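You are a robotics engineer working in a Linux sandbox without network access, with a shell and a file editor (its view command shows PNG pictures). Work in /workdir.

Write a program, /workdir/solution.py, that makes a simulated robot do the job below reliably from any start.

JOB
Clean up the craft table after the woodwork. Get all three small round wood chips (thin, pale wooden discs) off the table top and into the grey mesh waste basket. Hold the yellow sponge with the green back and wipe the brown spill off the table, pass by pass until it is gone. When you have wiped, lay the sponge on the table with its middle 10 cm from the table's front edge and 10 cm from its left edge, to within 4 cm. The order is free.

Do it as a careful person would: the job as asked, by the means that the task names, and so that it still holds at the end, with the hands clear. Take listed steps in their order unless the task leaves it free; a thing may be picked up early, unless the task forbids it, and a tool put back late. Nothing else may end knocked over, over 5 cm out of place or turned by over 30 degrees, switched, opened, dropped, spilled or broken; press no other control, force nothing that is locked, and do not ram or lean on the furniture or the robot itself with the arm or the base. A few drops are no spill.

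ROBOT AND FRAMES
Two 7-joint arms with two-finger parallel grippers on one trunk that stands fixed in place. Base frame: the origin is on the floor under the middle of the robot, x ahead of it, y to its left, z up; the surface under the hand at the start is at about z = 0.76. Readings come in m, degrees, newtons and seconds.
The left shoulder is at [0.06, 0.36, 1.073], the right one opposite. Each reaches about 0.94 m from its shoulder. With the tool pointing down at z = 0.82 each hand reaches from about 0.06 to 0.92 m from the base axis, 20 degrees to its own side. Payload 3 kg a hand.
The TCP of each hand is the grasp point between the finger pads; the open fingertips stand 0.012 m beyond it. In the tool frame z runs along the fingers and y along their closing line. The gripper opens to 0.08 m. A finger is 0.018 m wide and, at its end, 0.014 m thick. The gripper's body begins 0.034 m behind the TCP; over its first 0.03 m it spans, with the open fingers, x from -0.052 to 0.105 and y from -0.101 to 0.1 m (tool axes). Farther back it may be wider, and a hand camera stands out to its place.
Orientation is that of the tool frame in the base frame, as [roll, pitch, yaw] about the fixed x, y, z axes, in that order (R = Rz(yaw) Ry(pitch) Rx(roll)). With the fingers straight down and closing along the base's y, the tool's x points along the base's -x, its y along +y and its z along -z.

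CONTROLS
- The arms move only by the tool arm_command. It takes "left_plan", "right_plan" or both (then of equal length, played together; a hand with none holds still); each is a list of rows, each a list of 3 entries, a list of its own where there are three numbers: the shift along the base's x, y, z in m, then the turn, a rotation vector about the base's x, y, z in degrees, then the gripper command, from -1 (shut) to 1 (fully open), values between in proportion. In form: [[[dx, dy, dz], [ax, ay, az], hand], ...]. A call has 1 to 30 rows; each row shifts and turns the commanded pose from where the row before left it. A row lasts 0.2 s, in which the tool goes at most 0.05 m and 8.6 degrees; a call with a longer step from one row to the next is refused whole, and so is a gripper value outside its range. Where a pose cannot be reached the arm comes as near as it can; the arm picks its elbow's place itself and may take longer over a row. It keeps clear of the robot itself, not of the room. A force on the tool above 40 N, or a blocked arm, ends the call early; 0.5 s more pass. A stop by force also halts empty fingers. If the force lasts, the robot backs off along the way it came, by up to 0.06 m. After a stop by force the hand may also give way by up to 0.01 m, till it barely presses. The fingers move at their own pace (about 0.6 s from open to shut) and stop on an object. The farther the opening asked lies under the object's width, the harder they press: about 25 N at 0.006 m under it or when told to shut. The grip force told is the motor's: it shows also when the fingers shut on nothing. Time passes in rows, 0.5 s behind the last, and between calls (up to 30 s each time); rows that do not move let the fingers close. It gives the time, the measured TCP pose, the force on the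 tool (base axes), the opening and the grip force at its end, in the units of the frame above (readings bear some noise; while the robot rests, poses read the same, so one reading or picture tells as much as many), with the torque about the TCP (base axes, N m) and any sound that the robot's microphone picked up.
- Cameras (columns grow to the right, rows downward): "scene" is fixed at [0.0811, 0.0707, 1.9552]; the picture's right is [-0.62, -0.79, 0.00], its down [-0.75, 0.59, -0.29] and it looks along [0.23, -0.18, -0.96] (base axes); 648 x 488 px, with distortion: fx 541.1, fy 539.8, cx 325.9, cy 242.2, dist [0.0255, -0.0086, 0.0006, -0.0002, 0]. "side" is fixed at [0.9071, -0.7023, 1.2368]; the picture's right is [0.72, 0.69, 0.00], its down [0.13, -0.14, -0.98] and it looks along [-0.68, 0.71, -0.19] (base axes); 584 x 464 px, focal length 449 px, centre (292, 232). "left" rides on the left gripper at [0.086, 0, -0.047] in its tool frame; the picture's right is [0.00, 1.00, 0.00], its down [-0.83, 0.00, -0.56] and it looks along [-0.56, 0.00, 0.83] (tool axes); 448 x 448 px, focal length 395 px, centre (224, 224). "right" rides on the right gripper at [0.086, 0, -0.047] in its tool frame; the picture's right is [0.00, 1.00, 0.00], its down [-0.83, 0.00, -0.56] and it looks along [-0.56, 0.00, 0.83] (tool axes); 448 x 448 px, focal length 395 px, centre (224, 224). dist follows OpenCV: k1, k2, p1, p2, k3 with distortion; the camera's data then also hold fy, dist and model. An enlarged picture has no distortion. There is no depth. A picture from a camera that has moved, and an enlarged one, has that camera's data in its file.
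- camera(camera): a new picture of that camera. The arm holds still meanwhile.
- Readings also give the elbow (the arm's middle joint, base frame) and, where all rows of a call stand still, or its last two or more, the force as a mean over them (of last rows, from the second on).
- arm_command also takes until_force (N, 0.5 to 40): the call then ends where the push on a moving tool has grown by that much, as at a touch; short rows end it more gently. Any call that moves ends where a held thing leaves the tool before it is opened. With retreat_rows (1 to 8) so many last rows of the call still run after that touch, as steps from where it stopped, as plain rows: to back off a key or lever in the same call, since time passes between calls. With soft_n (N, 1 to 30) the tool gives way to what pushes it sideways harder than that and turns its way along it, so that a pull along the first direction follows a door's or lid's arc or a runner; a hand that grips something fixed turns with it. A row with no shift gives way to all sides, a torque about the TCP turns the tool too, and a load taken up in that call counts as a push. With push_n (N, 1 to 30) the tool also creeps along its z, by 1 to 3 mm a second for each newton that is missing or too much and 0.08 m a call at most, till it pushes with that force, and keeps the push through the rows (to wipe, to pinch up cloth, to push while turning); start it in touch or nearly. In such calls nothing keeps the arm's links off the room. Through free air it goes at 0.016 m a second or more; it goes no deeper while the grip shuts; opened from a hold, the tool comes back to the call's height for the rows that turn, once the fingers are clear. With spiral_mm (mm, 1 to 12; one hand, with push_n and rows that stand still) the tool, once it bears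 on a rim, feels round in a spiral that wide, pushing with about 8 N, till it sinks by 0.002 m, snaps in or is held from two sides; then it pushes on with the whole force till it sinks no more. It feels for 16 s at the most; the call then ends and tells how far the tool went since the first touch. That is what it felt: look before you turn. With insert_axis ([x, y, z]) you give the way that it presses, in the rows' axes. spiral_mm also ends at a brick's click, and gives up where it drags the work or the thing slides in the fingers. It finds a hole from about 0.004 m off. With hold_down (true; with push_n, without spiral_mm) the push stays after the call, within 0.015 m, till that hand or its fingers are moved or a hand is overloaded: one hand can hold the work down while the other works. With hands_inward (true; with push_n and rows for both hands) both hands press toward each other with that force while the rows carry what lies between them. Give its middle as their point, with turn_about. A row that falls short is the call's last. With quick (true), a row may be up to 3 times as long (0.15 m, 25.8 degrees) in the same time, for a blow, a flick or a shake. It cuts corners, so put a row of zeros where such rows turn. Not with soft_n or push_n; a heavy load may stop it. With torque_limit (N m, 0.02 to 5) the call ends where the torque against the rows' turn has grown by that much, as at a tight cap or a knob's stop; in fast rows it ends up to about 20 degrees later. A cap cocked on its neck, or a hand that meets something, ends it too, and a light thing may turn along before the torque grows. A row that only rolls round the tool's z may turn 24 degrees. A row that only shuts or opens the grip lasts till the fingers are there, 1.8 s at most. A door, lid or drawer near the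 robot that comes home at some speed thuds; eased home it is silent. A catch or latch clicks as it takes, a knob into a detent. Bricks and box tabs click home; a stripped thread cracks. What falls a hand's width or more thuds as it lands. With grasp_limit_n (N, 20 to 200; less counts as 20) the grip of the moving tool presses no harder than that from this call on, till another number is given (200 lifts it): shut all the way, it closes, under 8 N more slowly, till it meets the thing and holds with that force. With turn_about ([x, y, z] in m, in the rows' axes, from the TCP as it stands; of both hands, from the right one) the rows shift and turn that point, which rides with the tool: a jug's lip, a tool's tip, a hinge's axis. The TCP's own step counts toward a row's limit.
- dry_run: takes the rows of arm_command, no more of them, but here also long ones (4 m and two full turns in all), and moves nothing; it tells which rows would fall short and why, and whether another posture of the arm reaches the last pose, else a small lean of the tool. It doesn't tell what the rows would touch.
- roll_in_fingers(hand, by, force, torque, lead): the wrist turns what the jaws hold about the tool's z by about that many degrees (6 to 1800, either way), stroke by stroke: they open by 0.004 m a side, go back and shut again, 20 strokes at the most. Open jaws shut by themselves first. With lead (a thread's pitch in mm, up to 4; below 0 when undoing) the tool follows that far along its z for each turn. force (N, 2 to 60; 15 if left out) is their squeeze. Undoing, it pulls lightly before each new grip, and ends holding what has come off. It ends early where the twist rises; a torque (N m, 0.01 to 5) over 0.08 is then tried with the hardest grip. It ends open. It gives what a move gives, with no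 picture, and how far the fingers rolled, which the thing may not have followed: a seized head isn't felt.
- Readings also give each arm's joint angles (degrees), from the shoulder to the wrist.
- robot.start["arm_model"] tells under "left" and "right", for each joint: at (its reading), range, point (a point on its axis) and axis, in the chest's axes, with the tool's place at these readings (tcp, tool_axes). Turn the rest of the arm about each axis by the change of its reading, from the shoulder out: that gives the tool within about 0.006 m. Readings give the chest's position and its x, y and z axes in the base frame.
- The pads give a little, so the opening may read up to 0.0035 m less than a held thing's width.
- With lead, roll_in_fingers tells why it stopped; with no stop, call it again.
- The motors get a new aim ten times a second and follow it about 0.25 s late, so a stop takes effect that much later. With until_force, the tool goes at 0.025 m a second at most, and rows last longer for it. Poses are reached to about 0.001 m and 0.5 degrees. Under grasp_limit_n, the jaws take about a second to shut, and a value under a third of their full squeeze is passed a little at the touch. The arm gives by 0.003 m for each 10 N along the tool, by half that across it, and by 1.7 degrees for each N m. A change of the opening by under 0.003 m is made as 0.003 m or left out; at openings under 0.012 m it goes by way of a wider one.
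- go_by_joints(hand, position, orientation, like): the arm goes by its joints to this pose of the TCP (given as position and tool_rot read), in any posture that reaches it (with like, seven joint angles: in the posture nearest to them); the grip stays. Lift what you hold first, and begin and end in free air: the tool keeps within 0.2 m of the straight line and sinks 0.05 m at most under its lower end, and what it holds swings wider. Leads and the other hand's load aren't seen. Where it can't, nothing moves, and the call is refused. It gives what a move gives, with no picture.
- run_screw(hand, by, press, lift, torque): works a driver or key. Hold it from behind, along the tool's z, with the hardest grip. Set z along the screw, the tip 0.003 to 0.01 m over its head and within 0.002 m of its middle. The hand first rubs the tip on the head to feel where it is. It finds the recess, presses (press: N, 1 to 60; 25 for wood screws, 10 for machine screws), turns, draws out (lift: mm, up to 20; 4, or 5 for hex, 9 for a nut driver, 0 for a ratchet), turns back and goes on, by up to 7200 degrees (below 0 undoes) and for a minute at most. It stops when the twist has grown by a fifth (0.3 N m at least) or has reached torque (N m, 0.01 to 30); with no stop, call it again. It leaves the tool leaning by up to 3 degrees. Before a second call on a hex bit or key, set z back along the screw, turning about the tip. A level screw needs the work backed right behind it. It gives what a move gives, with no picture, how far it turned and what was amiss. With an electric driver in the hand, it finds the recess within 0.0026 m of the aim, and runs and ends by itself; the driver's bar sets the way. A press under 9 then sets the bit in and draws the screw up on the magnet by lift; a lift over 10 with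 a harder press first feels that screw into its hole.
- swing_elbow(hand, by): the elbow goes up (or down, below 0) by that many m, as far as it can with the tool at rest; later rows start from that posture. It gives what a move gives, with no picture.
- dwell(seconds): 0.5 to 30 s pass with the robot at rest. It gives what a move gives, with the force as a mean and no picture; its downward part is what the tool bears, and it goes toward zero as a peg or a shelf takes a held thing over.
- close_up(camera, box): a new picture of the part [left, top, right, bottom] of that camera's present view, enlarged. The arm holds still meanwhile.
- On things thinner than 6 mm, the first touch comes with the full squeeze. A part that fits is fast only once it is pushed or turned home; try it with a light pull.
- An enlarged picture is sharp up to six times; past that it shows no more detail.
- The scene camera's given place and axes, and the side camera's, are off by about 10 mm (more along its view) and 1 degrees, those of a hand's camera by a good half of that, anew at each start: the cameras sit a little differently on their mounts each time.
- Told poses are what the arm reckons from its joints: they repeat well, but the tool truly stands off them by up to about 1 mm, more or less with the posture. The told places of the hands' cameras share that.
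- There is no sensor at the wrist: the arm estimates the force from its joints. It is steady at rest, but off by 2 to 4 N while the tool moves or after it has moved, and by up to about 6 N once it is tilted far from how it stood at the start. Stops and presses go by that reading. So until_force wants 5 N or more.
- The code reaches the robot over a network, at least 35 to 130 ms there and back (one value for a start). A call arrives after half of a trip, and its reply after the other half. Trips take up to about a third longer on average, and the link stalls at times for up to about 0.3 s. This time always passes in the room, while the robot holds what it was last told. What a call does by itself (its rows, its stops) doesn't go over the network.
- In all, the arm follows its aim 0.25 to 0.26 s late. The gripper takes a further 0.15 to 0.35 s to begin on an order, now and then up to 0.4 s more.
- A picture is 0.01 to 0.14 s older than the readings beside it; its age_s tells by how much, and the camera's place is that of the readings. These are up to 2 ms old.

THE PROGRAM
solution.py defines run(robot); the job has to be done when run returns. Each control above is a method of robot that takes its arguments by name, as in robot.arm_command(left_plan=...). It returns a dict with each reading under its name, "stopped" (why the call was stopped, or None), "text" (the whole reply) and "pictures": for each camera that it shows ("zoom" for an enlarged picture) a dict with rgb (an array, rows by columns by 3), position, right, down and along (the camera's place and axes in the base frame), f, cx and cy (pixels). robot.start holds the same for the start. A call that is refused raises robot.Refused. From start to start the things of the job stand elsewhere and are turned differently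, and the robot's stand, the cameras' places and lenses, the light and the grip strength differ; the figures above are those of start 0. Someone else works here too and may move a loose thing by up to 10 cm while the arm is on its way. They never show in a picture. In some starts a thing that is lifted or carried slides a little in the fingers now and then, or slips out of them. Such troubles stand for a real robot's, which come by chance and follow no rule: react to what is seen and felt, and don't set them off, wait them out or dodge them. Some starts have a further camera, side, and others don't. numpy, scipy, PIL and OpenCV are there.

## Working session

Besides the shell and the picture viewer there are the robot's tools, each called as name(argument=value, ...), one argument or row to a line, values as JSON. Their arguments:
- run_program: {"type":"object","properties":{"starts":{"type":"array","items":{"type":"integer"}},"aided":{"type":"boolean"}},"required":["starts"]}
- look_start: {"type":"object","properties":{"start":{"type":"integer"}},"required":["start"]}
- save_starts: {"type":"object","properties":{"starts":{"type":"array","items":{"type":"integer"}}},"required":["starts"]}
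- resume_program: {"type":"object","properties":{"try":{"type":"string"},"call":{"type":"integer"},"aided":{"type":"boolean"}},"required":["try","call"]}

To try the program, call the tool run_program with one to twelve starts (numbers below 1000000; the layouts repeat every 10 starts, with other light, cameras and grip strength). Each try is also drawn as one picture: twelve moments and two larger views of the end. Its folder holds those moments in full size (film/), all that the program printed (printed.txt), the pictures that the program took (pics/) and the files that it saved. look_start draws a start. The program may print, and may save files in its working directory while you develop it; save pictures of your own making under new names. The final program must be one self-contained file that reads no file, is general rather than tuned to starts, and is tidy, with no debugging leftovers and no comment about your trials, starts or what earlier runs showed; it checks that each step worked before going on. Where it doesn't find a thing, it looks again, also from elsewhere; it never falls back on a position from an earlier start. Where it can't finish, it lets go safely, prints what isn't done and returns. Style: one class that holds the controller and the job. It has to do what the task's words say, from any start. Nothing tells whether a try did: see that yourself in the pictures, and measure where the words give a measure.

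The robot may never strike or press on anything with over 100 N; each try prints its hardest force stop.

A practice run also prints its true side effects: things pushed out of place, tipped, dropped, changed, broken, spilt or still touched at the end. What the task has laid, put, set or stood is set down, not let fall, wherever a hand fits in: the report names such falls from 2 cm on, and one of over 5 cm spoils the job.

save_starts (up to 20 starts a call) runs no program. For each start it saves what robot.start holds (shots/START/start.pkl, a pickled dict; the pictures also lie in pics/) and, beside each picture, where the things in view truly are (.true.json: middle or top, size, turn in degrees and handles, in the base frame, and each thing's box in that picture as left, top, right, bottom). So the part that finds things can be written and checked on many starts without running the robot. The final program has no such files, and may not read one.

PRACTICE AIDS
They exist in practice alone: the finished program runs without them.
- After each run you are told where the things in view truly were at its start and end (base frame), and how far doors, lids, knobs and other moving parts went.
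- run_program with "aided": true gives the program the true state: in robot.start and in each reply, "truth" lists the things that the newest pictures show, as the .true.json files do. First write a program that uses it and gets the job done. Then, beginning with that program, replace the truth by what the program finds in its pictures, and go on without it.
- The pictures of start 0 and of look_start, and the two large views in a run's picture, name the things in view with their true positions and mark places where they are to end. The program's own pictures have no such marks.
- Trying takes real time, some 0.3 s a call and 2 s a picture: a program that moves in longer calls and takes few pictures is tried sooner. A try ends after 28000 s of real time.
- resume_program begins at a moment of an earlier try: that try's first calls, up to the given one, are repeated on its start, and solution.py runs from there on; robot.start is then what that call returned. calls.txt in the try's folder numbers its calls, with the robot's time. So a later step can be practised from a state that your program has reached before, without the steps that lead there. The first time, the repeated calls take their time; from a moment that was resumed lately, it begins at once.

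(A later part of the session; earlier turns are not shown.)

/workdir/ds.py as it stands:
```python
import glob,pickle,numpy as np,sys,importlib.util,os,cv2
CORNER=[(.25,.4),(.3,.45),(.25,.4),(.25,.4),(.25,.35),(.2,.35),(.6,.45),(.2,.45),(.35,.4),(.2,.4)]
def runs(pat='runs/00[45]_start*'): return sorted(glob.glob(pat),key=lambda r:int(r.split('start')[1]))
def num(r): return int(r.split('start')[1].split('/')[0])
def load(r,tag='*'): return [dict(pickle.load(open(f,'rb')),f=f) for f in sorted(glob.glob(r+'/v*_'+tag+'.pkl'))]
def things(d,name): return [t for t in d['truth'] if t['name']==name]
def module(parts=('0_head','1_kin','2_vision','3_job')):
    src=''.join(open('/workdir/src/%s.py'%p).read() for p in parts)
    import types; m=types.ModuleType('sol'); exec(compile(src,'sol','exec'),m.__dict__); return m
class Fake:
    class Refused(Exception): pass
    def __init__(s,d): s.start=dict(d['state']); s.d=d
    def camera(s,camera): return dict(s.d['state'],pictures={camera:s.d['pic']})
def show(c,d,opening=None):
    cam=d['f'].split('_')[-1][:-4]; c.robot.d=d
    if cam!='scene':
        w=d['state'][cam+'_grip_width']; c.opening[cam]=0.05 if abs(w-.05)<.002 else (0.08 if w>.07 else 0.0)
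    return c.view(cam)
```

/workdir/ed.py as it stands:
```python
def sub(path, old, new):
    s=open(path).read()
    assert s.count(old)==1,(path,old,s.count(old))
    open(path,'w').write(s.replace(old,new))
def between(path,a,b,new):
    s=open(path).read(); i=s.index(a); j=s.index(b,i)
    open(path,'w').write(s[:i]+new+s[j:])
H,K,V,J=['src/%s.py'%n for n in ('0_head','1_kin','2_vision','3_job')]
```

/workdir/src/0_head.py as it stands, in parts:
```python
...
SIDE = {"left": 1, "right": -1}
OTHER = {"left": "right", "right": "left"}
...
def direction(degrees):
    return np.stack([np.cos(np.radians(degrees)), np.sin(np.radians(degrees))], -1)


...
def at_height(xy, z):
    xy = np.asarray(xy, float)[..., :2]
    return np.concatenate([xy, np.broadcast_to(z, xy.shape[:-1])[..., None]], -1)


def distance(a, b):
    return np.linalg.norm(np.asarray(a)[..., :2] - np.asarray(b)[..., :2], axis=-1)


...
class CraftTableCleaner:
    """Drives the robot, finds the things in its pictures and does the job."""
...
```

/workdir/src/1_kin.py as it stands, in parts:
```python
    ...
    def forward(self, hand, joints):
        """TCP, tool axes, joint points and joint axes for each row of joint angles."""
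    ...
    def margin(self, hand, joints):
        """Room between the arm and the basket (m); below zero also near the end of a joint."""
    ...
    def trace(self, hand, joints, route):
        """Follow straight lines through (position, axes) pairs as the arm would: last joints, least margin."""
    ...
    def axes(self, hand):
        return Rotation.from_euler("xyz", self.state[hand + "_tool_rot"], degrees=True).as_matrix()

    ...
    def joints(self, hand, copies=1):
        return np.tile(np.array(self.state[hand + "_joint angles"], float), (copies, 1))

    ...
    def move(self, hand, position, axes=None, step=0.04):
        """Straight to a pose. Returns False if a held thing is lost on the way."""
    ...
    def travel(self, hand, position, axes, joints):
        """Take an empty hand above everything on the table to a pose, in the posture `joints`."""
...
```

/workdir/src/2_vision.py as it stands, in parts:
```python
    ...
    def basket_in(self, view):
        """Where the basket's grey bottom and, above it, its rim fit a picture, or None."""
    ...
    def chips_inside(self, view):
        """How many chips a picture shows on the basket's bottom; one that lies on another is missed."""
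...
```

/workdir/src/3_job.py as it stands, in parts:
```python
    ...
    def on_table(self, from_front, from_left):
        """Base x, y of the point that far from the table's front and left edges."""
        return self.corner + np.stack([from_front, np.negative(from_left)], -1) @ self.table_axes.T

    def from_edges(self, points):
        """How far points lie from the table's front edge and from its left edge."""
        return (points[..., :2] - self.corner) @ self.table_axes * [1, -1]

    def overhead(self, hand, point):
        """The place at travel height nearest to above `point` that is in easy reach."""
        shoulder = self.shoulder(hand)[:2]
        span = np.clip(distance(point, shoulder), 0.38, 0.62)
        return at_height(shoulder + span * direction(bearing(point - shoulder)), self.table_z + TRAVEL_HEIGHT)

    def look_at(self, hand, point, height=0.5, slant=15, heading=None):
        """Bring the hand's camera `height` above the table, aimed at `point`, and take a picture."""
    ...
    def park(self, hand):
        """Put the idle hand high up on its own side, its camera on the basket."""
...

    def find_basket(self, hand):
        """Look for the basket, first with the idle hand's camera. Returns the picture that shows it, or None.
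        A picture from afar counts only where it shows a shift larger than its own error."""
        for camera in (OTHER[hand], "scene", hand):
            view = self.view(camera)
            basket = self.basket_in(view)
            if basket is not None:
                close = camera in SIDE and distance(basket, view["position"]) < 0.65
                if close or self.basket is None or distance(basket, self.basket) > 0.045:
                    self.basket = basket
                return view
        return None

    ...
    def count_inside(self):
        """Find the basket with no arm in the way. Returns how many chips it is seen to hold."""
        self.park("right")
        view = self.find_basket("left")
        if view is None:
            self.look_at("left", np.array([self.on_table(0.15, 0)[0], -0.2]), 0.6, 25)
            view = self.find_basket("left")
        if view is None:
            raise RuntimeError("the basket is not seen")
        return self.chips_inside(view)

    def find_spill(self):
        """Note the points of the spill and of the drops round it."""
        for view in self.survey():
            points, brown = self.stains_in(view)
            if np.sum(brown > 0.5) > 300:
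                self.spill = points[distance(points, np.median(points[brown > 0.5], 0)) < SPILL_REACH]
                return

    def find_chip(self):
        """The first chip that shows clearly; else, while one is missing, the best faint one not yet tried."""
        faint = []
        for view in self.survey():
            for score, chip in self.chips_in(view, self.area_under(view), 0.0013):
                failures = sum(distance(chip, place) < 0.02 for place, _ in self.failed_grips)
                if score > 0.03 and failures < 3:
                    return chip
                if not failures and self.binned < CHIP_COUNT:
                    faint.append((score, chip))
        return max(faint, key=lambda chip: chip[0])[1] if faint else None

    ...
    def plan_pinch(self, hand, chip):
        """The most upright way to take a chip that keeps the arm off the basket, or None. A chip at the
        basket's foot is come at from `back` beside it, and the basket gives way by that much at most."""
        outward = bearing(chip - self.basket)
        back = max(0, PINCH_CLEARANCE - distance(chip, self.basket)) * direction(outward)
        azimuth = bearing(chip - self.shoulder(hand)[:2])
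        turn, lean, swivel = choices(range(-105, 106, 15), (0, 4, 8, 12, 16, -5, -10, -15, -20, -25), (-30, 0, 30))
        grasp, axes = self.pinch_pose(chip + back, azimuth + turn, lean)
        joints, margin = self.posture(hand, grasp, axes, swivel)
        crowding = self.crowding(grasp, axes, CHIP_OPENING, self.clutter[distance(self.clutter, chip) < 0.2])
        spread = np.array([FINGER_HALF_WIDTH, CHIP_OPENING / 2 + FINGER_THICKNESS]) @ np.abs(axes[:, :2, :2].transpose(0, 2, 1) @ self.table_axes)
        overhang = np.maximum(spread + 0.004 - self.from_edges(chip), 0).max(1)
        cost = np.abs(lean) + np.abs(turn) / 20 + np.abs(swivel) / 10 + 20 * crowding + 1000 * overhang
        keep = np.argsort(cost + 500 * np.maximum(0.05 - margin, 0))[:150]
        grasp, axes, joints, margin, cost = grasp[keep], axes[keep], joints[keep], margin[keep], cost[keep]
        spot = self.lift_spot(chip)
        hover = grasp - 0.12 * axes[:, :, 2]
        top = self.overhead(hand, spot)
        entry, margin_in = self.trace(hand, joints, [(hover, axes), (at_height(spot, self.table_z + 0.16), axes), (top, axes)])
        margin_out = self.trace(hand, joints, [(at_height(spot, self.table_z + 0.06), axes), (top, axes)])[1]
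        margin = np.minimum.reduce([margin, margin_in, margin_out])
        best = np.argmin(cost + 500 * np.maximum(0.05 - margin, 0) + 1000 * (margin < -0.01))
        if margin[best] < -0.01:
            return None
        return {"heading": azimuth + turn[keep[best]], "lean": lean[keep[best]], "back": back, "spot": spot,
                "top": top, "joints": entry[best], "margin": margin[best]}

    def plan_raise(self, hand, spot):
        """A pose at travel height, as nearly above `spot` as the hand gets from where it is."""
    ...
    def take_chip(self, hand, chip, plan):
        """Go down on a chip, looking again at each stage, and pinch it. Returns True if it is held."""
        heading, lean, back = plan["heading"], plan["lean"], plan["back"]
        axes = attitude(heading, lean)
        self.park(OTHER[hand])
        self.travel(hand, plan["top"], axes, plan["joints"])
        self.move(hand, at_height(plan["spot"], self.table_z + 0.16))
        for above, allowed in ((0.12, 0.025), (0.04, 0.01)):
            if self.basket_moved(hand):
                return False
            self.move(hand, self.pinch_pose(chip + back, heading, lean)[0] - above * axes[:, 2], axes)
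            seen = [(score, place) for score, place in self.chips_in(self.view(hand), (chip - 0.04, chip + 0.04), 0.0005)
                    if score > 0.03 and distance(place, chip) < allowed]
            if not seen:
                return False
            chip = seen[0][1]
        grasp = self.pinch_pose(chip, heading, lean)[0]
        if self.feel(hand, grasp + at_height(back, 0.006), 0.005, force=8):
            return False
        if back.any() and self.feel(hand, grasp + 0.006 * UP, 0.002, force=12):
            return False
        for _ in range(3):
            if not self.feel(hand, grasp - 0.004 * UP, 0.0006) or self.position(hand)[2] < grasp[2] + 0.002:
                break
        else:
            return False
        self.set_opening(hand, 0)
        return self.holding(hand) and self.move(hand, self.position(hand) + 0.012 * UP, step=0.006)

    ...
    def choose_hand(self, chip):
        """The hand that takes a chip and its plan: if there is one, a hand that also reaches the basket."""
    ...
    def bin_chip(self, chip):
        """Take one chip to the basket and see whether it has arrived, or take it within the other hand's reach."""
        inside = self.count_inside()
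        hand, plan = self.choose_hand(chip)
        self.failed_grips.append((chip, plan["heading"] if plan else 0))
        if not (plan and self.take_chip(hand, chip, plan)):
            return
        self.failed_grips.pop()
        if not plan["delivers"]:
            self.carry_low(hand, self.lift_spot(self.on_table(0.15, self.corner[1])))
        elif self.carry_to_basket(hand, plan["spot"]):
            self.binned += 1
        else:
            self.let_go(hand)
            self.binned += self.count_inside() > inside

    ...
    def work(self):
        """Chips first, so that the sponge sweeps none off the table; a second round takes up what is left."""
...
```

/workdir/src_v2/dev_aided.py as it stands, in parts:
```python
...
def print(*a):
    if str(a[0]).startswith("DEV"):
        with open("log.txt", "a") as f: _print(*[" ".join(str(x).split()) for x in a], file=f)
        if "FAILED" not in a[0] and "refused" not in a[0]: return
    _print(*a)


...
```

```bash
cd /workdir && python3 - <<'EOF'
from ed import *
between(J,'    def find_basket(','    def find_spill(','''    def sight_basket(self, hand):
        """Look for the basket while `hand` is at work. Returns the picture that shows it, or None.
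        A picture from afar counts only where it shows a shift larger than its own error."""
        for camera in (OTHER[hand], "scene", hand):
            view = self.view(camera)
            basket = self.basket_in(view)
            if basket is not None:
                close = camera in SIDE and distance(basket, view["position"]) < 0.65
                if close or self.basket is None or distance(basket, self.basket) > 0.045:
                    self.basket = basket
                return view
        return None

    def basket_moved(self, hand):
        before = self.basket
        self.sight_basket(hand)
        return distance(before, self.basket) > 0.018

    def find_basket(self):
        """Look for the basket with the right arm out of the way. Returns the picture that shows it."""
        self.park("right")
        view = self.sight_basket("left")
        if view is None:
            self.look_at("left", self.on_table(0.15, 0.6), 0.6, 25)
            view = self.sight_basket("left")
        if view is None:
            raise RuntimeError("the basket is not seen")
        return view

''')
s=open(J).read()
s=s.replace('        self.count_inside()\n        self.find_spill()','        self.find_basket()\n        self.find_spill()')
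s=s.replace('self.count_inside()','self.chips_inside(self.find_basket())').replace('        self.find_basket("left")\n','        self.sight_basket("left")\n')
open(J,'w').write(s)
EOF
grep -n "find_basket\|sight_basket" src/3_job.py
cat > src/dev_right.py <<'EOF'


_pd = CraftTableCleaner.plan_drop
CraftTableCleaner.plan_drop = lambda self, hand, joints=None: None if hand == "left" else _pd(self, hand, joints)
_pp = CraftTableCleaner.plan_pinch
CraftTableCleaner.plan_pinch = lambda self, hand, chip: None if hand == "right" and chip[1] > 0.11 else _pp(self, hand, chip)
EOF
cat src/dev_log.py src/dev_right.py > src/dev_x.py; sh build.sh dev_x.py; python3 -c "import solution"
```

```text
73:    def sight_basket(self, hand):
88:        self.sight_basket(hand)
91:    def find_basket(self):
94:        view = self.sight_basket("left")
97:            view = self.sight_basket("left")
269:        inside = self.chips_inside(self.find_basket())
281:            self.binned += self.chips_inside(self.find_basket()) > inside
287:            if self.binned >= CHIP_COUNT and self.chips_inside(self.find_basket()) >= CHIP_COUNT:
379:        self.sight_basket("left")
448:        self.find_basket()
1005 solution.py
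```

run_program(
  starts=[50,51,53,54,55,57,58,59],
  aided=true,
)

```text
start 50: the program ran to its end; ended at 223 s after 140 calls; force stops 0; side effects: none; picture: runs/010_start50/film.png
truly, at the start (base frame, m): wooden disc middle [0.392, -0.042, 0.762], turned 157.0 degrees; waste paper basket middle [0.354, -0.272, 0.905], turned 179.0 degrees; wooden disc middle [0.503, -0.086, 0.762], turned -33.0 degrees; wooden disc middle [0.485, 0.004, 0.762], turned -165.0 degrees; sponge middle [0.451, 0.306, 0.776]; table front strip top [0.385, -0.5, 0.76], turned -90.0 degrees
truly, at the end (base frame, m): wooden disc middle [0.323, -0.301, 0.766], turned 3.0 degrees; waste paper basket middle [0.354, -0.272, 0.905], turned 179.0 degrees; wooden disc middle [0.341, -0.26, 0.766], turned -29.0 degrees; wooden disc middle [0.366, -0.298, 0.766], turned 136.0 degrees; sponge middle [0.354, 0.297, 0.776]; table front strip top [0.385, -0.5, 0.76], turned -90.0 degrees
truly, parts that move: heat tool switch slides from 0 (shut) to 10 (open) mm: -0 at the start, -0 to -0 on the way, -0 at the end
Done: the chips are in the basket, the spill is gone and the sponge lies at its place.

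start 51: the program ran to its end; ended at 261 s after 160 calls; force stops 0; side effects: none; picture: runs/010_start51/film.png
truly, at the start (base frame, m): wooden disc middle [0.503, -0.012, 0.762], turned 108.0 degrees; waste paper basket middle [0.425, -0.276, 0.905], turned 11.0 degrees; wooden disc middle [0.542, 0.124, 0.762], turned 66.0 degrees; wooden disc middle [0.329, -0.004, 0.762], turned -103.0 degrees; sponge middle [0.428, 0.337, 0.776]; table front strip top [0.435, -0.45, 0.76], turned -90.0 degrees
truly, at the end (base frame, m): wooden disc middle [0.415, -0.302, 0.766], turned 79.0 degrees; waste paper basket middle [0.425, -0.276, 0.905], turned 11.0 degrees; wooden disc middle [0.456, -0.28, 0.766], turned 32.0 degrees; wooden disc middle [0.416, -0.258, 0.766], turned -110.0 degrees; sponge middle [0.403, 0.35, 0.776]; table front strip top [0.435, -0.45, 0.76], turned -90.0 degrees
truly, parts that move: heat tool switch slides from 0 (shut) to 10 (open) mm: -0 at the start, -0 to -0 on the way, -0 at the end
Done: the chips are in the basket, the spill is gone and the sponge lies at its place.

start 53: the program ran to its end; ended at 342 s after 223 calls; force stops 0; side effects: none; picture: runs/010_start53/film.png
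truly, at the start (base frame, m): wooden disc middle [0.475, -0.03, 0.762], turned -115.0 degrees; waste paper basket middle [0.4, -0.25, 0.905], turned -90.0 degrees; wooden disc middle [0.269, 0.186, 0.762], turned -129.0 degrees; wooden disc middle [0.382, -0.034, 0.762], turned -36.0 degrees; sponge middle [0.383, 0.235, 0.776]; table front strip top [0.385, -0.5, 0.76], turned -90.0 degrees
truly, at the end (base frame, m): wooden disc middle [0.389, -0.283, 0.766], turned -165.0 degrees; waste paper basket middle [0.401, -0.255, 0.905], turned -89.0 degrees; wooden disc middle [0.386, -0.237, 0.766], turned -156.0 degrees; wooden disc middle [0.424, -0.235, 0.766], turned 169.0 degrees; sponge middle [0.353, 0.294, 0.776]; table front strip top [0.385, -0.5, 0.76], turned -90.0 degrees
truly, parts that move: heat tool switch slides from 0 (shut) to 10 (open) mm: -0 at the start, -0 to -0 on the way, -0 at the end
Interrupted: stopped in row 2 (right hand): the arm was blocked; the commanded pose is now the measured one
Interrupted: stopped in row 2 (right hand): the arm was blocked; the commanded pose is now the measured one
Done: the chips are in the basket, the spill is gone and the sponge lies at its place.

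start 54: the program ran to its end; ended at 224 s after 142 calls; force stops 0; side effects: none; picture: runs/010_start54/film.png
truly, at the start (base frame, m): wooden disc middle [0.402, -0.118, 0.762], turned 89.0 degrees; waste paper basket middle [0.366, -0.305, 0.905], turned -164.0 degrees; wooden disc middle [0.344, -0.016, 0.762], turned 13.0 degrees; wooden disc middle [0.491, -0.036, 0.762], turned 162.0 degrees; sponge middle [0.461, 0.256, 0.776]; table front strip top [0.385, -0.55, 0.76], turned -90.0 degrees
truly, at the end (base frame, m): wooden disc middle [0.356, -0.325, 0.766], turned 61.0 degrees; waste paper basket middle [0.366, -0.305, 0.905], turned -164.0 degrees; wooden disc middle [0.383, -0.321, 0.766], turned -19.0 degrees; wooden disc middle [0.357, -0.281, 0.766], turned 140.0 degrees; sponge middle [0.355, 0.246, 0.776]; table front strip top [0.385, -0.55, 0.76], turned -90.0 degrees
truly, parts that move: heat tool switch slides from 0 (shut) to 10 (open) mm: -0 at the start, -0 to -0 on the way, -0 at the end
Done: the chips are in the basket, the spill is gone and the sponge lies at its place.

start 55: the program ran to its end; ended at 402 s after 243 calls; force stops 0; side effects: none; picture: runs/010_start55/film.png
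truly, at the start (base frame, m): wooden disc middle [0.267, -0.176, 0.762], turned -125.0 degrees; waste paper basket middle [0.323, -0.466, 0.905], turned -109.0 degrees; wooden disc middle [0.297, -0.046, 0.762], turned -122.0 degrees; wooden disc middle [0.307, -0.137, 0.762], turned -169.0 degrees; sponge middle [0.443, 0.26, 0.776]; table front strip top [0.335, -0.55, 0.76], turned -90.0 degrees
truly, at the end (base frame, m): wooden disc middle [0.441, -0.407, 0.762], turned -78.0 degrees; waste paper basket middle [0.321, -0.485, 0.905], turned -111.0 degrees; wooden disc middle [0.35, -0.493, 0.766], turned 115.0 degrees; wooden disc middle [0.31, -0.468, 0.766], turned 129.0 degrees; sponge middle [0.302, 0.248, 0.776]; table front strip top [0.335, -0.55, 0.76], turned -90.0 degrees
truly, parts that move: heat tool switch slides from 0 (shut) to 10 (open) mm: -0 at the start, -0 to -0 on the way, -0 at the end
Not done: 1 of the chips not seen to reach the basket.

start 57: the program ran to its end; ended at 262 s after 166 calls; force stops 0; side effects: none; picture: runs/010_start57/film.png
truly, at the start (base frame, m): wooden disc middle [0.369, -0.021, 0.762], turned -51.0 degrees; waste paper basket middle [0.324, -0.226, 0.905], turned 97.0 degrees; wooden disc middle [0.323, 0.02, 0.762], turned 101.0 degrees; wooden disc middle [0.366, 0.141, 0.762], turned -122.0 degrees; sponge middle [0.441, 0.06, 0.776]
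truly, at the end (base frame, m): wooden disc middle [0.307, -0.246, 0.766], turned -59.0 degrees; waste paper basket middle [0.324, -0.226, 0.905], turned 97.0 degrees; wooden disc middle [0.308, -0.203, 0.766], turned 94.0 degrees; wooden disc middle [0.344, -0.227, 0.766], turned -153.0 degrees; sponge middle [0.302, 0.348, 0.776]; table front strip top [0.335, -0.45, 0.76], turned -90.0 degrees
truly, parts that move: heat tool switch slides from 0 (shut) to 10 (open) mm: -0 at the start, -0 to -0 on the way, -0 at the end
Done: the chips are in the basket, the spill is gone and the sponge lies at its place.

start 58: the program ran to its end; ended at 261 s after 162 calls; force stops 0; side effects: none; picture: runs/010_start58/film.png
truly, at the start (base frame, m): wooden disc middle [0.401, -0.017, 0.762], turned -25.0 degrees; waste paper basket middle [0.493, -0.333, 0.905], turned -7.0 degrees; wooden disc middle [0.609, -0.154, 0.762], turned -72.0 degrees; wooden disc middle [0.529, -0.115, 0.762], turned -130.0 degrees; sponge middle [0.584, 0.074, 0.776]
truly, at the end (base frame, m): wooden disc middle [0.521, -0.327, 0.766], turned -66.0 degrees; waste paper basket middle [0.493, -0.333, 0.905], turned -7.0 degrees; wooden disc middle [0.484, -0.354, 0.766], turned -97.0 degrees; wooden disc middle [0.481, -0.306, 0.766], turned -157.0 degrees; sponge middle [0.454, 0.302, 0.776]; table front strip top [0.485, -0.5, 0.76], turned -90.0 degrees
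truly, parts that move: heat tool switch slides from 0 (shut) to 10 (open) mm: -0 at the start, -0 to -0 on the way, -0 at the end
Done: the chips are in the basket, the spill is gone and the sponge lies at its place.

start 59: the program ran to its end; ended at 254 s after 167 calls; force stops 0; side effects: none; picture: runs/010_start59/film.png
truly, at the start (base frame, m): wooden disc middle [0.394, 0.115, 0.762], turned 105.0 degrees; waste paper basket middle [0.312, -0.443, 0.905], turned -171.0 degrees; wooden disc middle [0.223, -0.011, 0.762], turned -22.0 degrees; wooden disc middle [0.398, -0.089, 0.762], turned -103.0 degrees; sponge middle [0.375, 0.299, 0.776]
truly, at the end (base frame, m): wooden disc middle [0.324, -0.409, 0.766], turned 42.0 degrees; waste paper basket middle [0.325, -0.429, 0.905], turned 180.0 degrees; wooden disc middle [0.341, -0.446, 0.766], turned -45.0 degrees; wooden disc middle [0.318, -0.452, 0.768], turned -156.0 degrees; sponge middle [0.3, 0.298, 0.776]; table front strip top [0.335, -0.5, 0.76], turned -90.0 degrees
truly, parts that move: heat tool switch slides from 0 (shut) to 10 (open) mm: -0 at the start, -0 to -0 on the way, -0 at the end
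Done: the chips are in the basket, the spill is gone and the sponge lies at its place.
```

```bash
cd /workdir && for n in 53 55; do echo "== $n"; grep -E "find_chip|choose_hand|take_chip|carry_|STOP|REFUSED|RAISED|feel .*True|chips_inside|plan_raise" runs/010_start$n/log.txt | grep -v "as much as" | sed -E 's/joints: \[[^]]*\], //; s/top: [^]]*\], //; s/, \{heading.*\}\) ->/) ->/; s/\| L.*//; s/\[\[.*\]\]//; s/; the commanded pose is now the measured one//' | cut -c1-170 | head -42; done
```

```text
== 53
  30.2 find_chip () -> [0.27, 0.183] 
  30.2 chips_inside (view) -> 0 
  30.2 choose_hand ([0.27, 0.183]) -> (left, {heading: 4.820, lean: -15.000, back: [-0.0, 0.0], spot: [0.443, 0.144], margin: 0.100, delivers: False}) 
  42.8 feel (left, [0.269, 0.186, 0.77], 0.001) -> True 
  45.1 take_chip (left, [0.27, 0.183]) -> True 
  48.3 carry_low (left, [0.442, 0.064]) -> True 
  58.7 find_chip () -> [0.383, -0.038] 
  58.7 chips_inside (view) -> 0 
  58.7 choose_hand ([0.383, -0.038]) -> (right, {heading: 44.890, lean: 0.000, back: [-0.0, 0.0], spot: [0.442, 0.064], margin: 0.002, delivers: True}) 
  74.0 STOP 53 arm_command stopped in row 2 (right hand): the arm was blocked [1.1, -0.3, -1.1] [0.3601, 0.5499, 1.3603]
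  74.0 take_chip RAISED RuntimeError('stopped in row 2 (right hand): the arm was blocked')
  84.7 find_chip () -> [0.477, -0.036] 
  84.7 chips_inside (view) -> 0 
  84.7 choose_hand ([0.477, -0.036]) -> (right, {heading: 37.815, lean: -10.000, back: [0.0, 0.0], spot: [0.482, 0.043], margin: 0.028, delivers: True}) 
 104.8 feel (right, [0.474, -0.031, 0.769], 0.001) -> True 
 107.6 take_chip (right, [0.477, -0.036]) -> True 
 109.8 carry_low (right, [0.482, 0.043]) -> True 
 109.8 plan_raise (right, [0.482, 0.043]) -> ([0.482, 0.043, 1.14], ) 
 112.2 STOP 78 arm_command stopped in row 10 (right hand): the held thing left the tool [0.4, -0.3, 0.7] [0.3599, 0.5501, 1.3599]
 112.2 carry_to_basket (right, [0.482, 0.043]) -> False 
 118.5 chips_inside (view) -> 0 
 122.9 find_chip () -> [0.383, -0.04] 
 122.9 chips_inside (view) -> 0 
 122.9 choose_hand ([0.383, -0.04]) -> (right, {heading: -30.266, lean: 0.000, back: [-0.0, 0.0], spot: [0.442, 0.064], margin: 0.002, delivers: True}) 
 139.1 STOP 95 arm_command stopped in row 2 (right hand): the arm was blocked [0.4, -1.9, 0.2] [0.3603, 0.5496, 1.3602]
 139.1 take_chip RAISED RuntimeError('stopped in row 2 (right hand): the arm was blocked')
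 151.5 find_chip () -> [0.384, -0.039] 
 151.5 chips_inside (view) -> 0 
 151.5 choose_hand ([0.384, -0.039]) -> (right, {heading: 134.687, lean: 0.000, back: [-0.0, 0.0], spot: [0.442, 0.064], margin: 0.007, delivers: True}) 
 172.7 feel (right, [0.382, -0.034, 0.768], 0.001) -> True 
 175.5 take_chip (right, [0.384, -0.039]) -> True 
 177.9 carry_low (right, [0.442, 0.064]) -> True 
 177.9 plan_raise (right, [0.442, 0.064]) -> ([0.442, 0.064, 1.14], ) 
 186.7 carry_to_basket (right, [0.442, 0.064]) -> True 
 196.1 find_chip () -> [0.444, 0.057] 
 196.1 chips_inside (view) -> 1 
 196.1 choose_hand ([0.444, 0.057]) -> (right, {heading: 47.345, lean: 0.000, back: [0.0, 0.0], spot: [0.442, 0.064], margin: 0.067, delivers: True}) 
 215.4 feel (right, [0.442, 0.063, 0.768], 0.001) -> True 
 218.0 take_chip (right, [0.444, 0.057]) -> True 
 219.8 carry_low (right, [0.442, 0.064]) -> True 
 219.8 plan_raise (right, [0.442, 0.064]) -> ([0.442, 0.064, 1.14], ) 
 227.5 carry_to_basket (right, [0.442, 0.064]) -> True 
== 55
  31.1 find_chip () -> [0.301, -0.046] 
  31.1 chips_inside (view) -> 0 
  31.1 choose_hand ([0.301, -0.046]) -> (right, {heading: 52.515, lean: 0.000, back: [-0.0, 0.0], spot: [0.356, -0.041], margin: 0.100, delivers: True}) 
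  52.0 feel (right, [0.297, -0.046, 0.768], 0.001) -> True 
  55.0 take_chip (right, [0.301, -0.046]) -> True 
  57.1 carry_low (right, [0.356, -0.041]) -> True 
  57.1 plan_raise (right, [0.356, -0.041]) -> ([0.356, -0.041, 1.14], ) 
  62.9 STOP 38 arm_command stopped in row 12 (right hand): the held thing left the tool [2.0, -2.1, 1.5] [0.3597, 0.5498, 1.3602]
  62.9 carry_to_basket (right, [0.356, -0.041]) -> False 
  69.6 chips_inside (view) -> 0 
  76.8 find_chip () -> [0.359, -0.33] 
  76.8 chips_inside (view) -> 0 
  76.8 choose_hand ([0.359, -0.33]) -> (left, {heading: -81.547, lean: 4.000, back: [0.004, 0.018], spot: [0.357, -0.161], margin: 0.001, delivers: False}) 
  93.4 feel (left, [0.355, -0.328, 0.769], 0.001) -> True 
  96.4 take_chip (left, [0.359, -0.33]) -> True 
 100.3 carry_low (left, [0.375, -0.0]) -> True 
 112.2 find_chip () -> [0.379, -0.002] 
 112.2 chips_inside (view) -> 0 
 112.2 choose_hand ([0.379, -0.002]) -> (right, {heading: 48.344, lean: 0.000, back: [0.0, 0.0], spot: [0.375, -0.0], margin: 0.100, delivers: True}) 
 118.0 REFUSED 72 go_by_joints it found no way there; nothing moved
 133.7 feel (right, [0.376, -0.002, 0.768], 0.001) -> True 
 136.7 take_chip (right, [0.379, -0.002]) -> True 
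 138.5 carry_low (right, [0.375, -0.0]) -> True 
 138.5 plan_raise (right, [0.375, -0.0]) -> ([0.375, -0.0, 1.14], ) 
 148.0 carry_to_basket (right, [0.375, -0.0]) -> True 
 160.5 find_chip () -> [0.308, -0.14] 
 160.5 chips_inside (view) -> 1 
 160.5 choose_hand ([0.308, -0.14]) -> (right, {heading: 41.599, lean: 0.000, back: [-0.0, 0.0], spot: [0.357, -0.141], margin: 0.100, delivers: True}) 
 181.2 feel (right, [0.307, -0.137, 0.768], 0.001) -> True 
 184.2 take_chip (right, [0.308, -0.14]) -> True 
 186.3 carry_low (right, [0.357, -0.141]) -> True 
 186.3 plan_raise (right, [0.357, -0.141]) -> ([0.357, -0.141, 1.14], ) 
 195.0 carry_to_basket (right, [0.357, -0.141]) -> True 
 207.8 find_chip () -> [0.269, -0.18] 
 207.8 chips_inside (view) -> 2 
 207.8 choose_hand ([0.269, -0.18]) -> (right, {heading: 40.675, lean: -10.000, back: [-0.0, 0.0], spot: [0.358, -0.181], margin: 0.100, delivers: True}) 
 228.0 feel (right, [0.267, -0.176, 0.769], 0.001) -> True 
 231.0 take_chip (right, [0.269, -0.18]) -> True 
 233.4 carry_low (right, [0.358, -0.181]) -> True 
 233.4 plan_raise (right, [0.358, -0.181]) -> ([0.358, -0.181, 1.14], ) 
 237.9 STOP 151 arm_command stopped in row 5 (right hand): the held thing left the tool [1.3, -0.9, 1.4] [0.3605, 0.5501, 1.3595]
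 237.9 carry_to_basket (right, [0.358, -0.181]) -> False 
```

```bash
cd /workdir && sed -n '/237.9 STOP/,$p' runs/010_start55/log.txt | grep -vE "basket_in|as much|feel|set_down|sponge_in" | sed -E 's/joints: \[[^]]*\], //; s/top: [^]]*\], //; s/, \{heading.*\}\) ->/) ->/; s/\[\[.*\]\]//; s/; the commanded pose is now the measured one//' | cut -c1-150 | head -28; sed -n '/ 58.7 choose/,/74.0 take/p' runs/010_start53/log.txt | cut -c1-330
```

```text
 237.9 STOP 151 arm_command stopped in row 5 (right hand): the held thing left the tool [1.3, -0.9, 1.4] [0.3605, 0.5501, 1.3595]
 237.9 carry_to_basket (right, [0.358, -0.181]) -> False | L [0.36, 0.55, 1.36] 0.0499 0.0
 243.6 picture 154 right [-1.596, 7.091, 2.821]
 243.6 chips_inside (view) -> 2 | L [0.36, 0.55, 1.36] 0.0499 0.1
 248.4 picture 156 left [6.528, 3.025, 1.108]
 248.4 chips_in (view, ([0.191, -0.246], [0.668, 0.363]), 0.001) -> () | L [0.342, 0.149, 1.187] 0.0499 0.1
 250.8 picture 158 left [4.421, 4.076, 1.235]
 250.8 chips_in (view, ([0.191, -0.563], [0.668, 0.237]), 0.001) -> ((0.068, [0.446, -0.408])) | L [0.338, -0.071, 1.193] 0.0499 0.0
 250.8 find_chip () -> [0.446, -0.408] | L [0.338, -0.071, 1.193] 0.0499 0.0
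 250.8 picture 159 right [-3.351, 7.354, 2.733]
 250.8 chips_inside (view) -> 2 | L [0.338, -0.071, 1.193] 0.0499 0.0
 250.8 plan_pinch (left, [0.446, -0.408]) -> None | L [0.338, -0.071, 1.193] 0.0499 0.0
 250.8 plan_pinch (right, [0.446, -0.408]) -> None | L [0.338, -0.071, 1.193] 0.0499 0.0
 250.8 choose_hand ([0.446, -0.408]) -> (None, None) | L [0.338, -0.071, 1.193] 0.0499 0.0
 253.8 picture 161 left [5.357, 3.809, 1.832]
 253.8 chips_in (view, ([0.191, -0.246], [0.668, 0.363]), 0.001) -> () | L [0.342, 0.149, 1.187] 0.0499 0.2
 257.0 picture 163 left [4.185, 3.616, 1.577]
 257.0 chips_in (view, ([0.191, -0.563], [0.668, 0.237]), 0.001) -> ((0.072, [0.445, -0.408])) | L [0.338, -0.071, 1.193] 0.0499 0.1
 257.0 find_chip () -> [0.445, -0.408] | L [0.338, -0.071, 1.193] 0.0499 0.1
 257.0 picture 164 right [-3.122, 7.441, 2.308]
 257.0 chips_inside (view) -> 2 | L [0.338, -0.071, 1.193] 0.0499 0.1
 257.0 plan_pinch (left, [0.445, -0.408]) -> None | L [0.338, -0.071, 1.193] 0.0499 0.1
 257.0 plan_pinch (right, [0.445, -0.408]) -> None | L [0.338, -0.071, 1.193] 0.0499 0.1
 257.0 choose_hand ([0.445, -0.408]) -> (None, None) | L [0.338, -0.071, 1.193] 0.0499 0.1
 260.0 picture 166 left [5.46, 3.68, 1.58]
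 260.0 chips_in (view, ([0.191, -0.244], [0.668, 0.363]), 0.001) -> () | L [0.341, 0.15, 1.187] 0.0499 0.1
 263.1 picture 168 left [5.472, 2.85, 1.69]
 263.1 chips_in (view, ([0.191, -0.564], [0.668, 0.236]), 0.001) -> ((0.075, [0.446, -0.409])) | L [0.339, -0.069, 1.194] 0.0499 0.1
  58.7 choose_hand ([0.383, -0.038]) -> (right, {heading: 44.890, lean: 0.000, back: [-0.0, 0.0], spot: [0.442, 0.064], top: [0.442, 0.064, 1.14], joints: [80.023, 2.028, -32.615, 106.179, 1.148, 72.116, 2.183], margin: 0.002, delivers: True}) | L [0.392, 0.194, 1.188] 0.0495 0.0
  70.3 picture 45 left [6.941, 5.391, 6.793]
  70.3 basket_in (view) -> None | L [0.36, 0.55, 1.36] 0.0495 0.1
  70.3 picture 46 scene [0.0, 0.0, 0.0]
  70.3 basket_in (view) -> None | L [0.36, 0.55, 1.36] 0.0495 0.1
  70.3 picture 47 right [-3.946, -2.838, 11.26]
  70.3 basket_in (view) -> None | L [0.36, 0.55, 1.36] 0.0495 0.1
  72.2 picture 49 right [-3.11, -3.501, 10.816]
  72.2 chips_in (view, ([0.343, -0.078], [0.423, 0.002]), 0.001) -> ((0.121, [0.382, -0.036])) | L [0.36, 0.55, 1.36] 0.0495 0.1
  72.2 picture 50 left [7.413, 4.249, 7.023]
  72.2 basket_in (view) -> None | L [0.36, 0.55, 1.36] 0.0495 0.1
  72.2 picture 51 scene [0.0, 0.0, 0.0]
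  72.2 basket_in (view) -> None | L [0.36, 0.55, 1.36] 0.0495 0.1
  72.2 picture 52 right [-2.543, -3.177, 10.756]
  72.2 basket_in (view) -> None | L [0.36, 0.55, 1.36] 0.0495 0.1
  74.0 STOP 53 arm_command stopped in row 2 (right hand): the arm was blocked; the commanded pose is now the measured one [1.1, -0.3, -1.1] [0.3601, 0.5499, 1.3603]
  74.0 take_chip RAISED RuntimeError('stopped in row 2 (right hand): the arm was blocked; the commanded pose is now the measured one')
```

```bash
cd /workdir && cat > b7.py <<'EOF'
import ds,glob,numpy as np,sys,re
m=ds.module(); np.set_printoptions(precision=3,suppress=True,linewidth=200)
r=sys.argv[1]; hand=sys.argv[2]
D=ds.load(r); c=m.CraftTableCleaner(ds.Fake(D[0])); c.basket=np.array(eval(sys.argv[3]))
want=[int(x) for x in sys.argv[4:]]
for d in D:
    n=int(d['f'].split('/v')[1][:3])
    if n in want:
        q=np.array(d['state'][hand+'_joint angles'])[None]; tcp,tool,pts,hin=c.forward(hand,q)
        print(n,q[0],tcp[0],'margin',c.margin(hand,q),'wrist',pts[0,5],'elbow',pts[0,3])
        for dz in (0.04,0.08):
            j,mg=c.trace(hand,q,[(tcp-[0,0,dz],tool)]); print('     down',dz,j[0].round(1),mg)
EOF
python3 b7.py runs/010_start53 right "(0.4,-0.25)" 45 49 88 91; grep -E "^(4[3-9]|5[0-4]) " runs/010_start53/calls.txt; grep -h "choose_hand" runs/010_start5[01478]/log.txt | sed -E 's/back.*joints/joints/; s/\| L.*//' | cut -c1-200
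```

```text
45 [ 50.9  15.4  -3.  122.4   1.   42.2   2.2] [0.442 0.064 0.92 ] margin [0.087] wrist [ 0.382 -0.001  1.127] elbow [ 0.166 -0.236  1.356]
     down 0.04 [ 50.8  19.8  -2.8 123.    1.4  37.2   2. ] [0.071]
     down 0.08 [ 50.6  24.6  -2.6 122.9   1.8  32.5   1.7] [0.066]
49 [ 48.5   2.8  -3.6 145.8   0.7  31.3  -0.3] [ 0.384 -0.038  0.893] margin [0.004] wrist [ 0.321 -0.1    1.1  ] elbow [ 0.129 -0.29   1.385]
     down 0.04 [ 48.4   8.9  -3.4 145.9   1.7  25.   -1. ] [-0.013]
     down 0.08 [ 48.1  15.6  -2.8 145.3   2.9  19.1  -1.9] [-0.014]
91 [ 74.5  17.1 -27.1 122.4  11.7  42.8  69.9] [0.442 0.063 0.92 ] margin [0.087] wrist [0.375 0.006 1.127] elbow [ 0.14  -0.213  1.354]
     down 0.04 [ 73.2  21.7 -25.3 122.9  15.2  38.2  67.5] [0.08]
     down 0.08 [ 71.5  26.6 -23.  122.6  18.7  34.   65.1] [0.078]
43 68.4 s go_by_joints
44 70.3 s arm_command
45 70.4 s camera
46 70.6 s camera
47 70.8 s camera
48 72.2 s arm_command
49 72.3 s camera
50 72.6 s camera
51 72.8 s camera
52 72.9 s camera
53 74.0 s arm_command
54 76.3 s arm_command
  29.5 choose_hand ([0.485, 0.0]) -> (right, {heading: 40.289, lean: 0.000, joints: [40.804, -0.353, 0.244, 108.697, 0.003, 71.653, 0.758], margin: 0.048, delivers: True}) 
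  71.0 choose_hand ([0.503, -0.09]) -> (right, {heading: 16.354, lean: -20.000, joints: [34.34, 12.319, 4.383, 90.108, 6.599, 96.142, 22.058], margin: 0.047, delivers: True}) 
 112.8 choose_hand ([0.392, -0.044]) -> (right, {heading: 43.661, lean: -15.000, joints: [76.805, 2.171, -29.187, 103.647, 2.05, 89.427, 3.548], margin: 0.047, delivers: True}) 
  29.3 choose_hand ([0.542, 0.123]) -> (left, {heading: -26.151, lean: 0.000, joints: [26.811, -5.717, 0.368, 114.972, 0.035, 70.749, 1.008], margin: 0.100, delivers: False}) 
  61.0 choose_hand ([0.447, 0.04]) -> (right, {heading: 45.923, lean: 0.000, joints: [45.785, -0.598, -0.062, 108.993, 0.002, 71.605, -0.192], margin: 0.075, delivers: True}) 
 102.7 choose_hand ([0.328, -0.002]) -> (right, {heading: 23.254, lean: 0.000, joints: [49.035, -0.598, -3.299, 108.992, -0.033, 71.606, 22.501], margin: 0.063, delivers: True}) 
 146.9 choose_hand ([0.502, -0.012]) -> (right, {heading: 38.237, lean: 0.000, joints: [70.146, 5.484, -31.318, 102.388, 2.985, 72.945, -0.163], margin: 0.046, delivers: True}) 
  29.7 choose_hand ([0.347, -0.018]) -> (right, {heading: 50.045, lean: 0.000, joints: [47.166, -9.12, -2.463, 118.701, -0.415, 70.409, -5.164], margin: 0.047, delivers: True}) 
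  71.2 choose_hand ([0.494, -0.038]) -> (right, {heading: 36.574, lean: 0.000, joints: [71.49, -1.633, -30.966, 109.936, -0.885, 71.466, 4.248], margin: 0.050, delivers: True}) 
 113.7 choose_hand ([0.406, -0.12]) -> (right, {heading: 34.808, lean: -15.000, joints: [70.422, 3.463, -28.998, 102.223, 3.344, 89.67, 5.989], margin: 0.002, delivers: True}) 
  30.8 choose_hand ([0.369, 0.139]) -> (left, {heading: -35.554, lean: 0.000, joints: [35.389, -31.423, -0.134, 139.206, -0.06, 72.222, -0.257], margin: 0.100, delivers: False}) 
  58.7 choose_hand ([0.356, 0.095]) -> (right, {heading: 56.983, lean: 0.000, joints: [57.196, -2.906, 0.107, 111.748, 0.003, 71.167, 0.314], margin: 0.063, delivers: True}) 
 101.5 choose_hand ([0.326, 0.017]) -> (right, {heading: 39.829, lean: -15.000, joints: [83.209, 7.48, -29.305, 97.782, 7.191, 90.335, 12.929], margin: 0.047, delivers: True}) 
 144.9 choose_hand ([0.372, -0.024]) -> (right, {heading: 32.140, lean: -15.000, joints: [79.917, 3.496, -26.694, 102.319, 6.872, 88.648, 19.917], margin: 0.010, delivers: True}) 
  28.1 choose_hand ([0.4, -0.015]) -> (right, {heading: 45.408, lean: 0.000, joints: [41.347, 0.327, -2.723, 107.895, 0.022, 71.786, -6.783], margin: 0.088, delivers: True}) 
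  70.6 choose_hand ([0.53, -0.114]) -> (right, {heading: 27.587, lean: -5.000, joints: [64.908, 3.857, -27.422, 103.049, 2.688, 78.477, 9.231], margin: 0.018, delivers: True}) 
 107.7 choose_hand ([0.5, -0.006]) -> (right, {heading: 38.767, lean: 0.000, joints: [38.671, 0.326, -0.04, 107.896, 0.006, 71.786, -0.13], margin: 0.087, delivers: True}) 
 149.7 choose_hand ([0.61, -0.152]) -> (right, {heading: 20.746, lean: -10.000, joints: [56.886, 15.249, -27.897, 88.561, 8.542, 87.91, 7.417], margin: 0.011, delivers: True}) 
```

```bash
cd /workdir && python3 - <<'EOF'
from ed import *
sub(J,'''        self.travel(hand, plan["top"], axes, plan["joints"])
        self.move(hand, at_height(plan["spot"], self.table_z + 0.16))
''','''        self.travel(hand, plan["top"], axes, plan["joints"])
        # The arm may have come in another posture than the one asked for.
        if self.trace(hand, self.joints(hand), plan["way"])[1][0] < min(plan["margin"], 0.01) - 0.008:
            return False
        self.move(hand, *plan["way"][0])
''')
sub(J,'''        return {"heading": azimuth + turn[keep[best]], "lean": lean[keep[best]], "back": back, "spot": spot,
                "top": top, "joints": entry[best], "margin": margin[best]}
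''','''        return {"heading": azimuth + turn[keep[best]], "lean": lean[keep[best]], "back": back, "spot": spot,
                "top": top, "joints": entry[best], "margin": margin[best],
                "way": [(position, axes[best]) for position in (waiting, hover[best], grasp[best])]}
''')
sub(J,'''        top = self.overhead(hand, spot)
        entry, margin_in = self.trace(hand, joints, [(hover, axes), (at_height(spot, self.table_z + 0.16), axes), (top, axes)])
''','''        waiting, top = at_height(spot, self.table_z + 0.16), self.overhead(hand, spot)
        entry, margin_in = self.trace(hand, joints, [(hover, axes), (waiting, axes), (top, axes)])
''')
sub(J,'failures < 3','failures < 5')
EOF
cat > b8.py <<'EOF'
import ds,numpy as np,sys
from multiprocessing import Pool
m=ds.module()
TRUE={0:(.354,-.272),1:(.425,-.276),2:(.369,-.284),3:(.4,-.25),4:(.366,-.305),5:(.323,-.466),6:(.717,-.275),7:(.324,-.226),8:(.493,-.333),9:(.312,-.443)}
d=ds.load('runs/010_start50')[0]
def job(a):
    lay,r,ang=a
    c=m.CraftTableCleaner(ds.Fake(d)); c.corner=np.array(ds.CORNER[lay]); c.basket=np.array(TRUE[lay])
    chip=c.basket+r*m.direction(ang)
    if c.from_edges(chip)[0]<0.005: return '    .'
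    h,p=c.choose_hand(chip)
    return '   XX' if not p else ' %s%3d'%(h[0].upper() if p['delivers'] else h[0],1000*p['margin'])
if __name__=='__main__':
    A=list(range(-150,151,30))
    with Pool(8) as P:
        for lay in map(int,sys.argv[1:]):
            print('layout',lay,''.join('%5d'%a for a in A))
            for r in (.122,.14,.17,.22):
                print('  %.3f '%r,''.join(P.map(job,[(lay,r,a) for a in A])))
EOF
nproc; time OMP_NUM_THREADS=1 OPENBLAS_NUM_THREADS=1 python3 b8.py 0 5 6 7 8
```

```text
2
layout 0  -150 -120  -90  -60  -30    0   30   60   90  120  150
  0.122      .   XX   XX   XX   XX   XX   XX L  1 L  1 L  0    .
  0.140      .   XX   XX   XX   XX   XX   XX L  1 L  1 L  0    .
  0.170      .   XX   XX   XX   XX   XX   XX L  5 L  6 L -7    .
  0.220      .    . R 32 R 29 R 31 R 19 R 33 L 52 L 56    .    .
layout 5  -150 -120  -90  -60  -30    0   30   60   90  120  150
  0.122     XX   XX   XX   XX   XX   XX R -9 L  0 L  1 L  1 L -7
  0.140      .   XX   XX   XX   XX   XX R -7 L  0 L  1 L  1    .
  0.170      .   XX   XX   XX   XX   XX R -3 L  5 L  6 L  6    .
  0.220      . R 25 R 32 R 26 R 29 R 12 R 34 L 48 L 55 L 48    .
layout 6  -150 -120  -90  -60  -30    0   30   60   90  120  150
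  0.122   R -9 R  1   XX   XX   XX   XX   XX   XX L  6 L  1 L -3
  0.140      . R  1   XX   XX   XX   XX   XX   XX L  6 L  1    .
  0.170      . R  6   XX   XX   XX   XX   XX   XX L 11 L  6    .
  0.220      . R  3 R  6   XX   XX   XX   XX   XX L 52 L 37    .
layout 7  -150 -120  -90  -60  -30    0   30   60   90  120  150
  0.122     XX   XX   XX   XX   XX   XX   XX L  1 L  1 L  0 L -2
  0.140      .   XX   XX   XX   XX   XX   XX L  1 L  1 L  0    .
  0.170      .   XX   XX   XX   XX   XX   XX L  5 L  6 L  5    .
  0.220      .   XX R 23 R 31 R 25 R 19 R 31 L 51 L 56 L 38    .
layout 8  -150 -120  -90  -60  -30    0   30   60   90  120  150
  0.122     XX   XX   XX   XX   XX   XX   XX L  0 L  0 R  1 L  0
  0.140     XX   XX   XX   XX   XX   XX   XX L  0 L  0 R  0 L  0
  0.170      .   XX   XX   XX   XX   XX R -9 L  5 L  5 L  5    .
  0.220      . R -9 R 16 R  4 R -4 R -8 R 27 L 45 L 52 L 45    .
real	0m41.031s
user	1m17.570s
sys	0m0.142s
```

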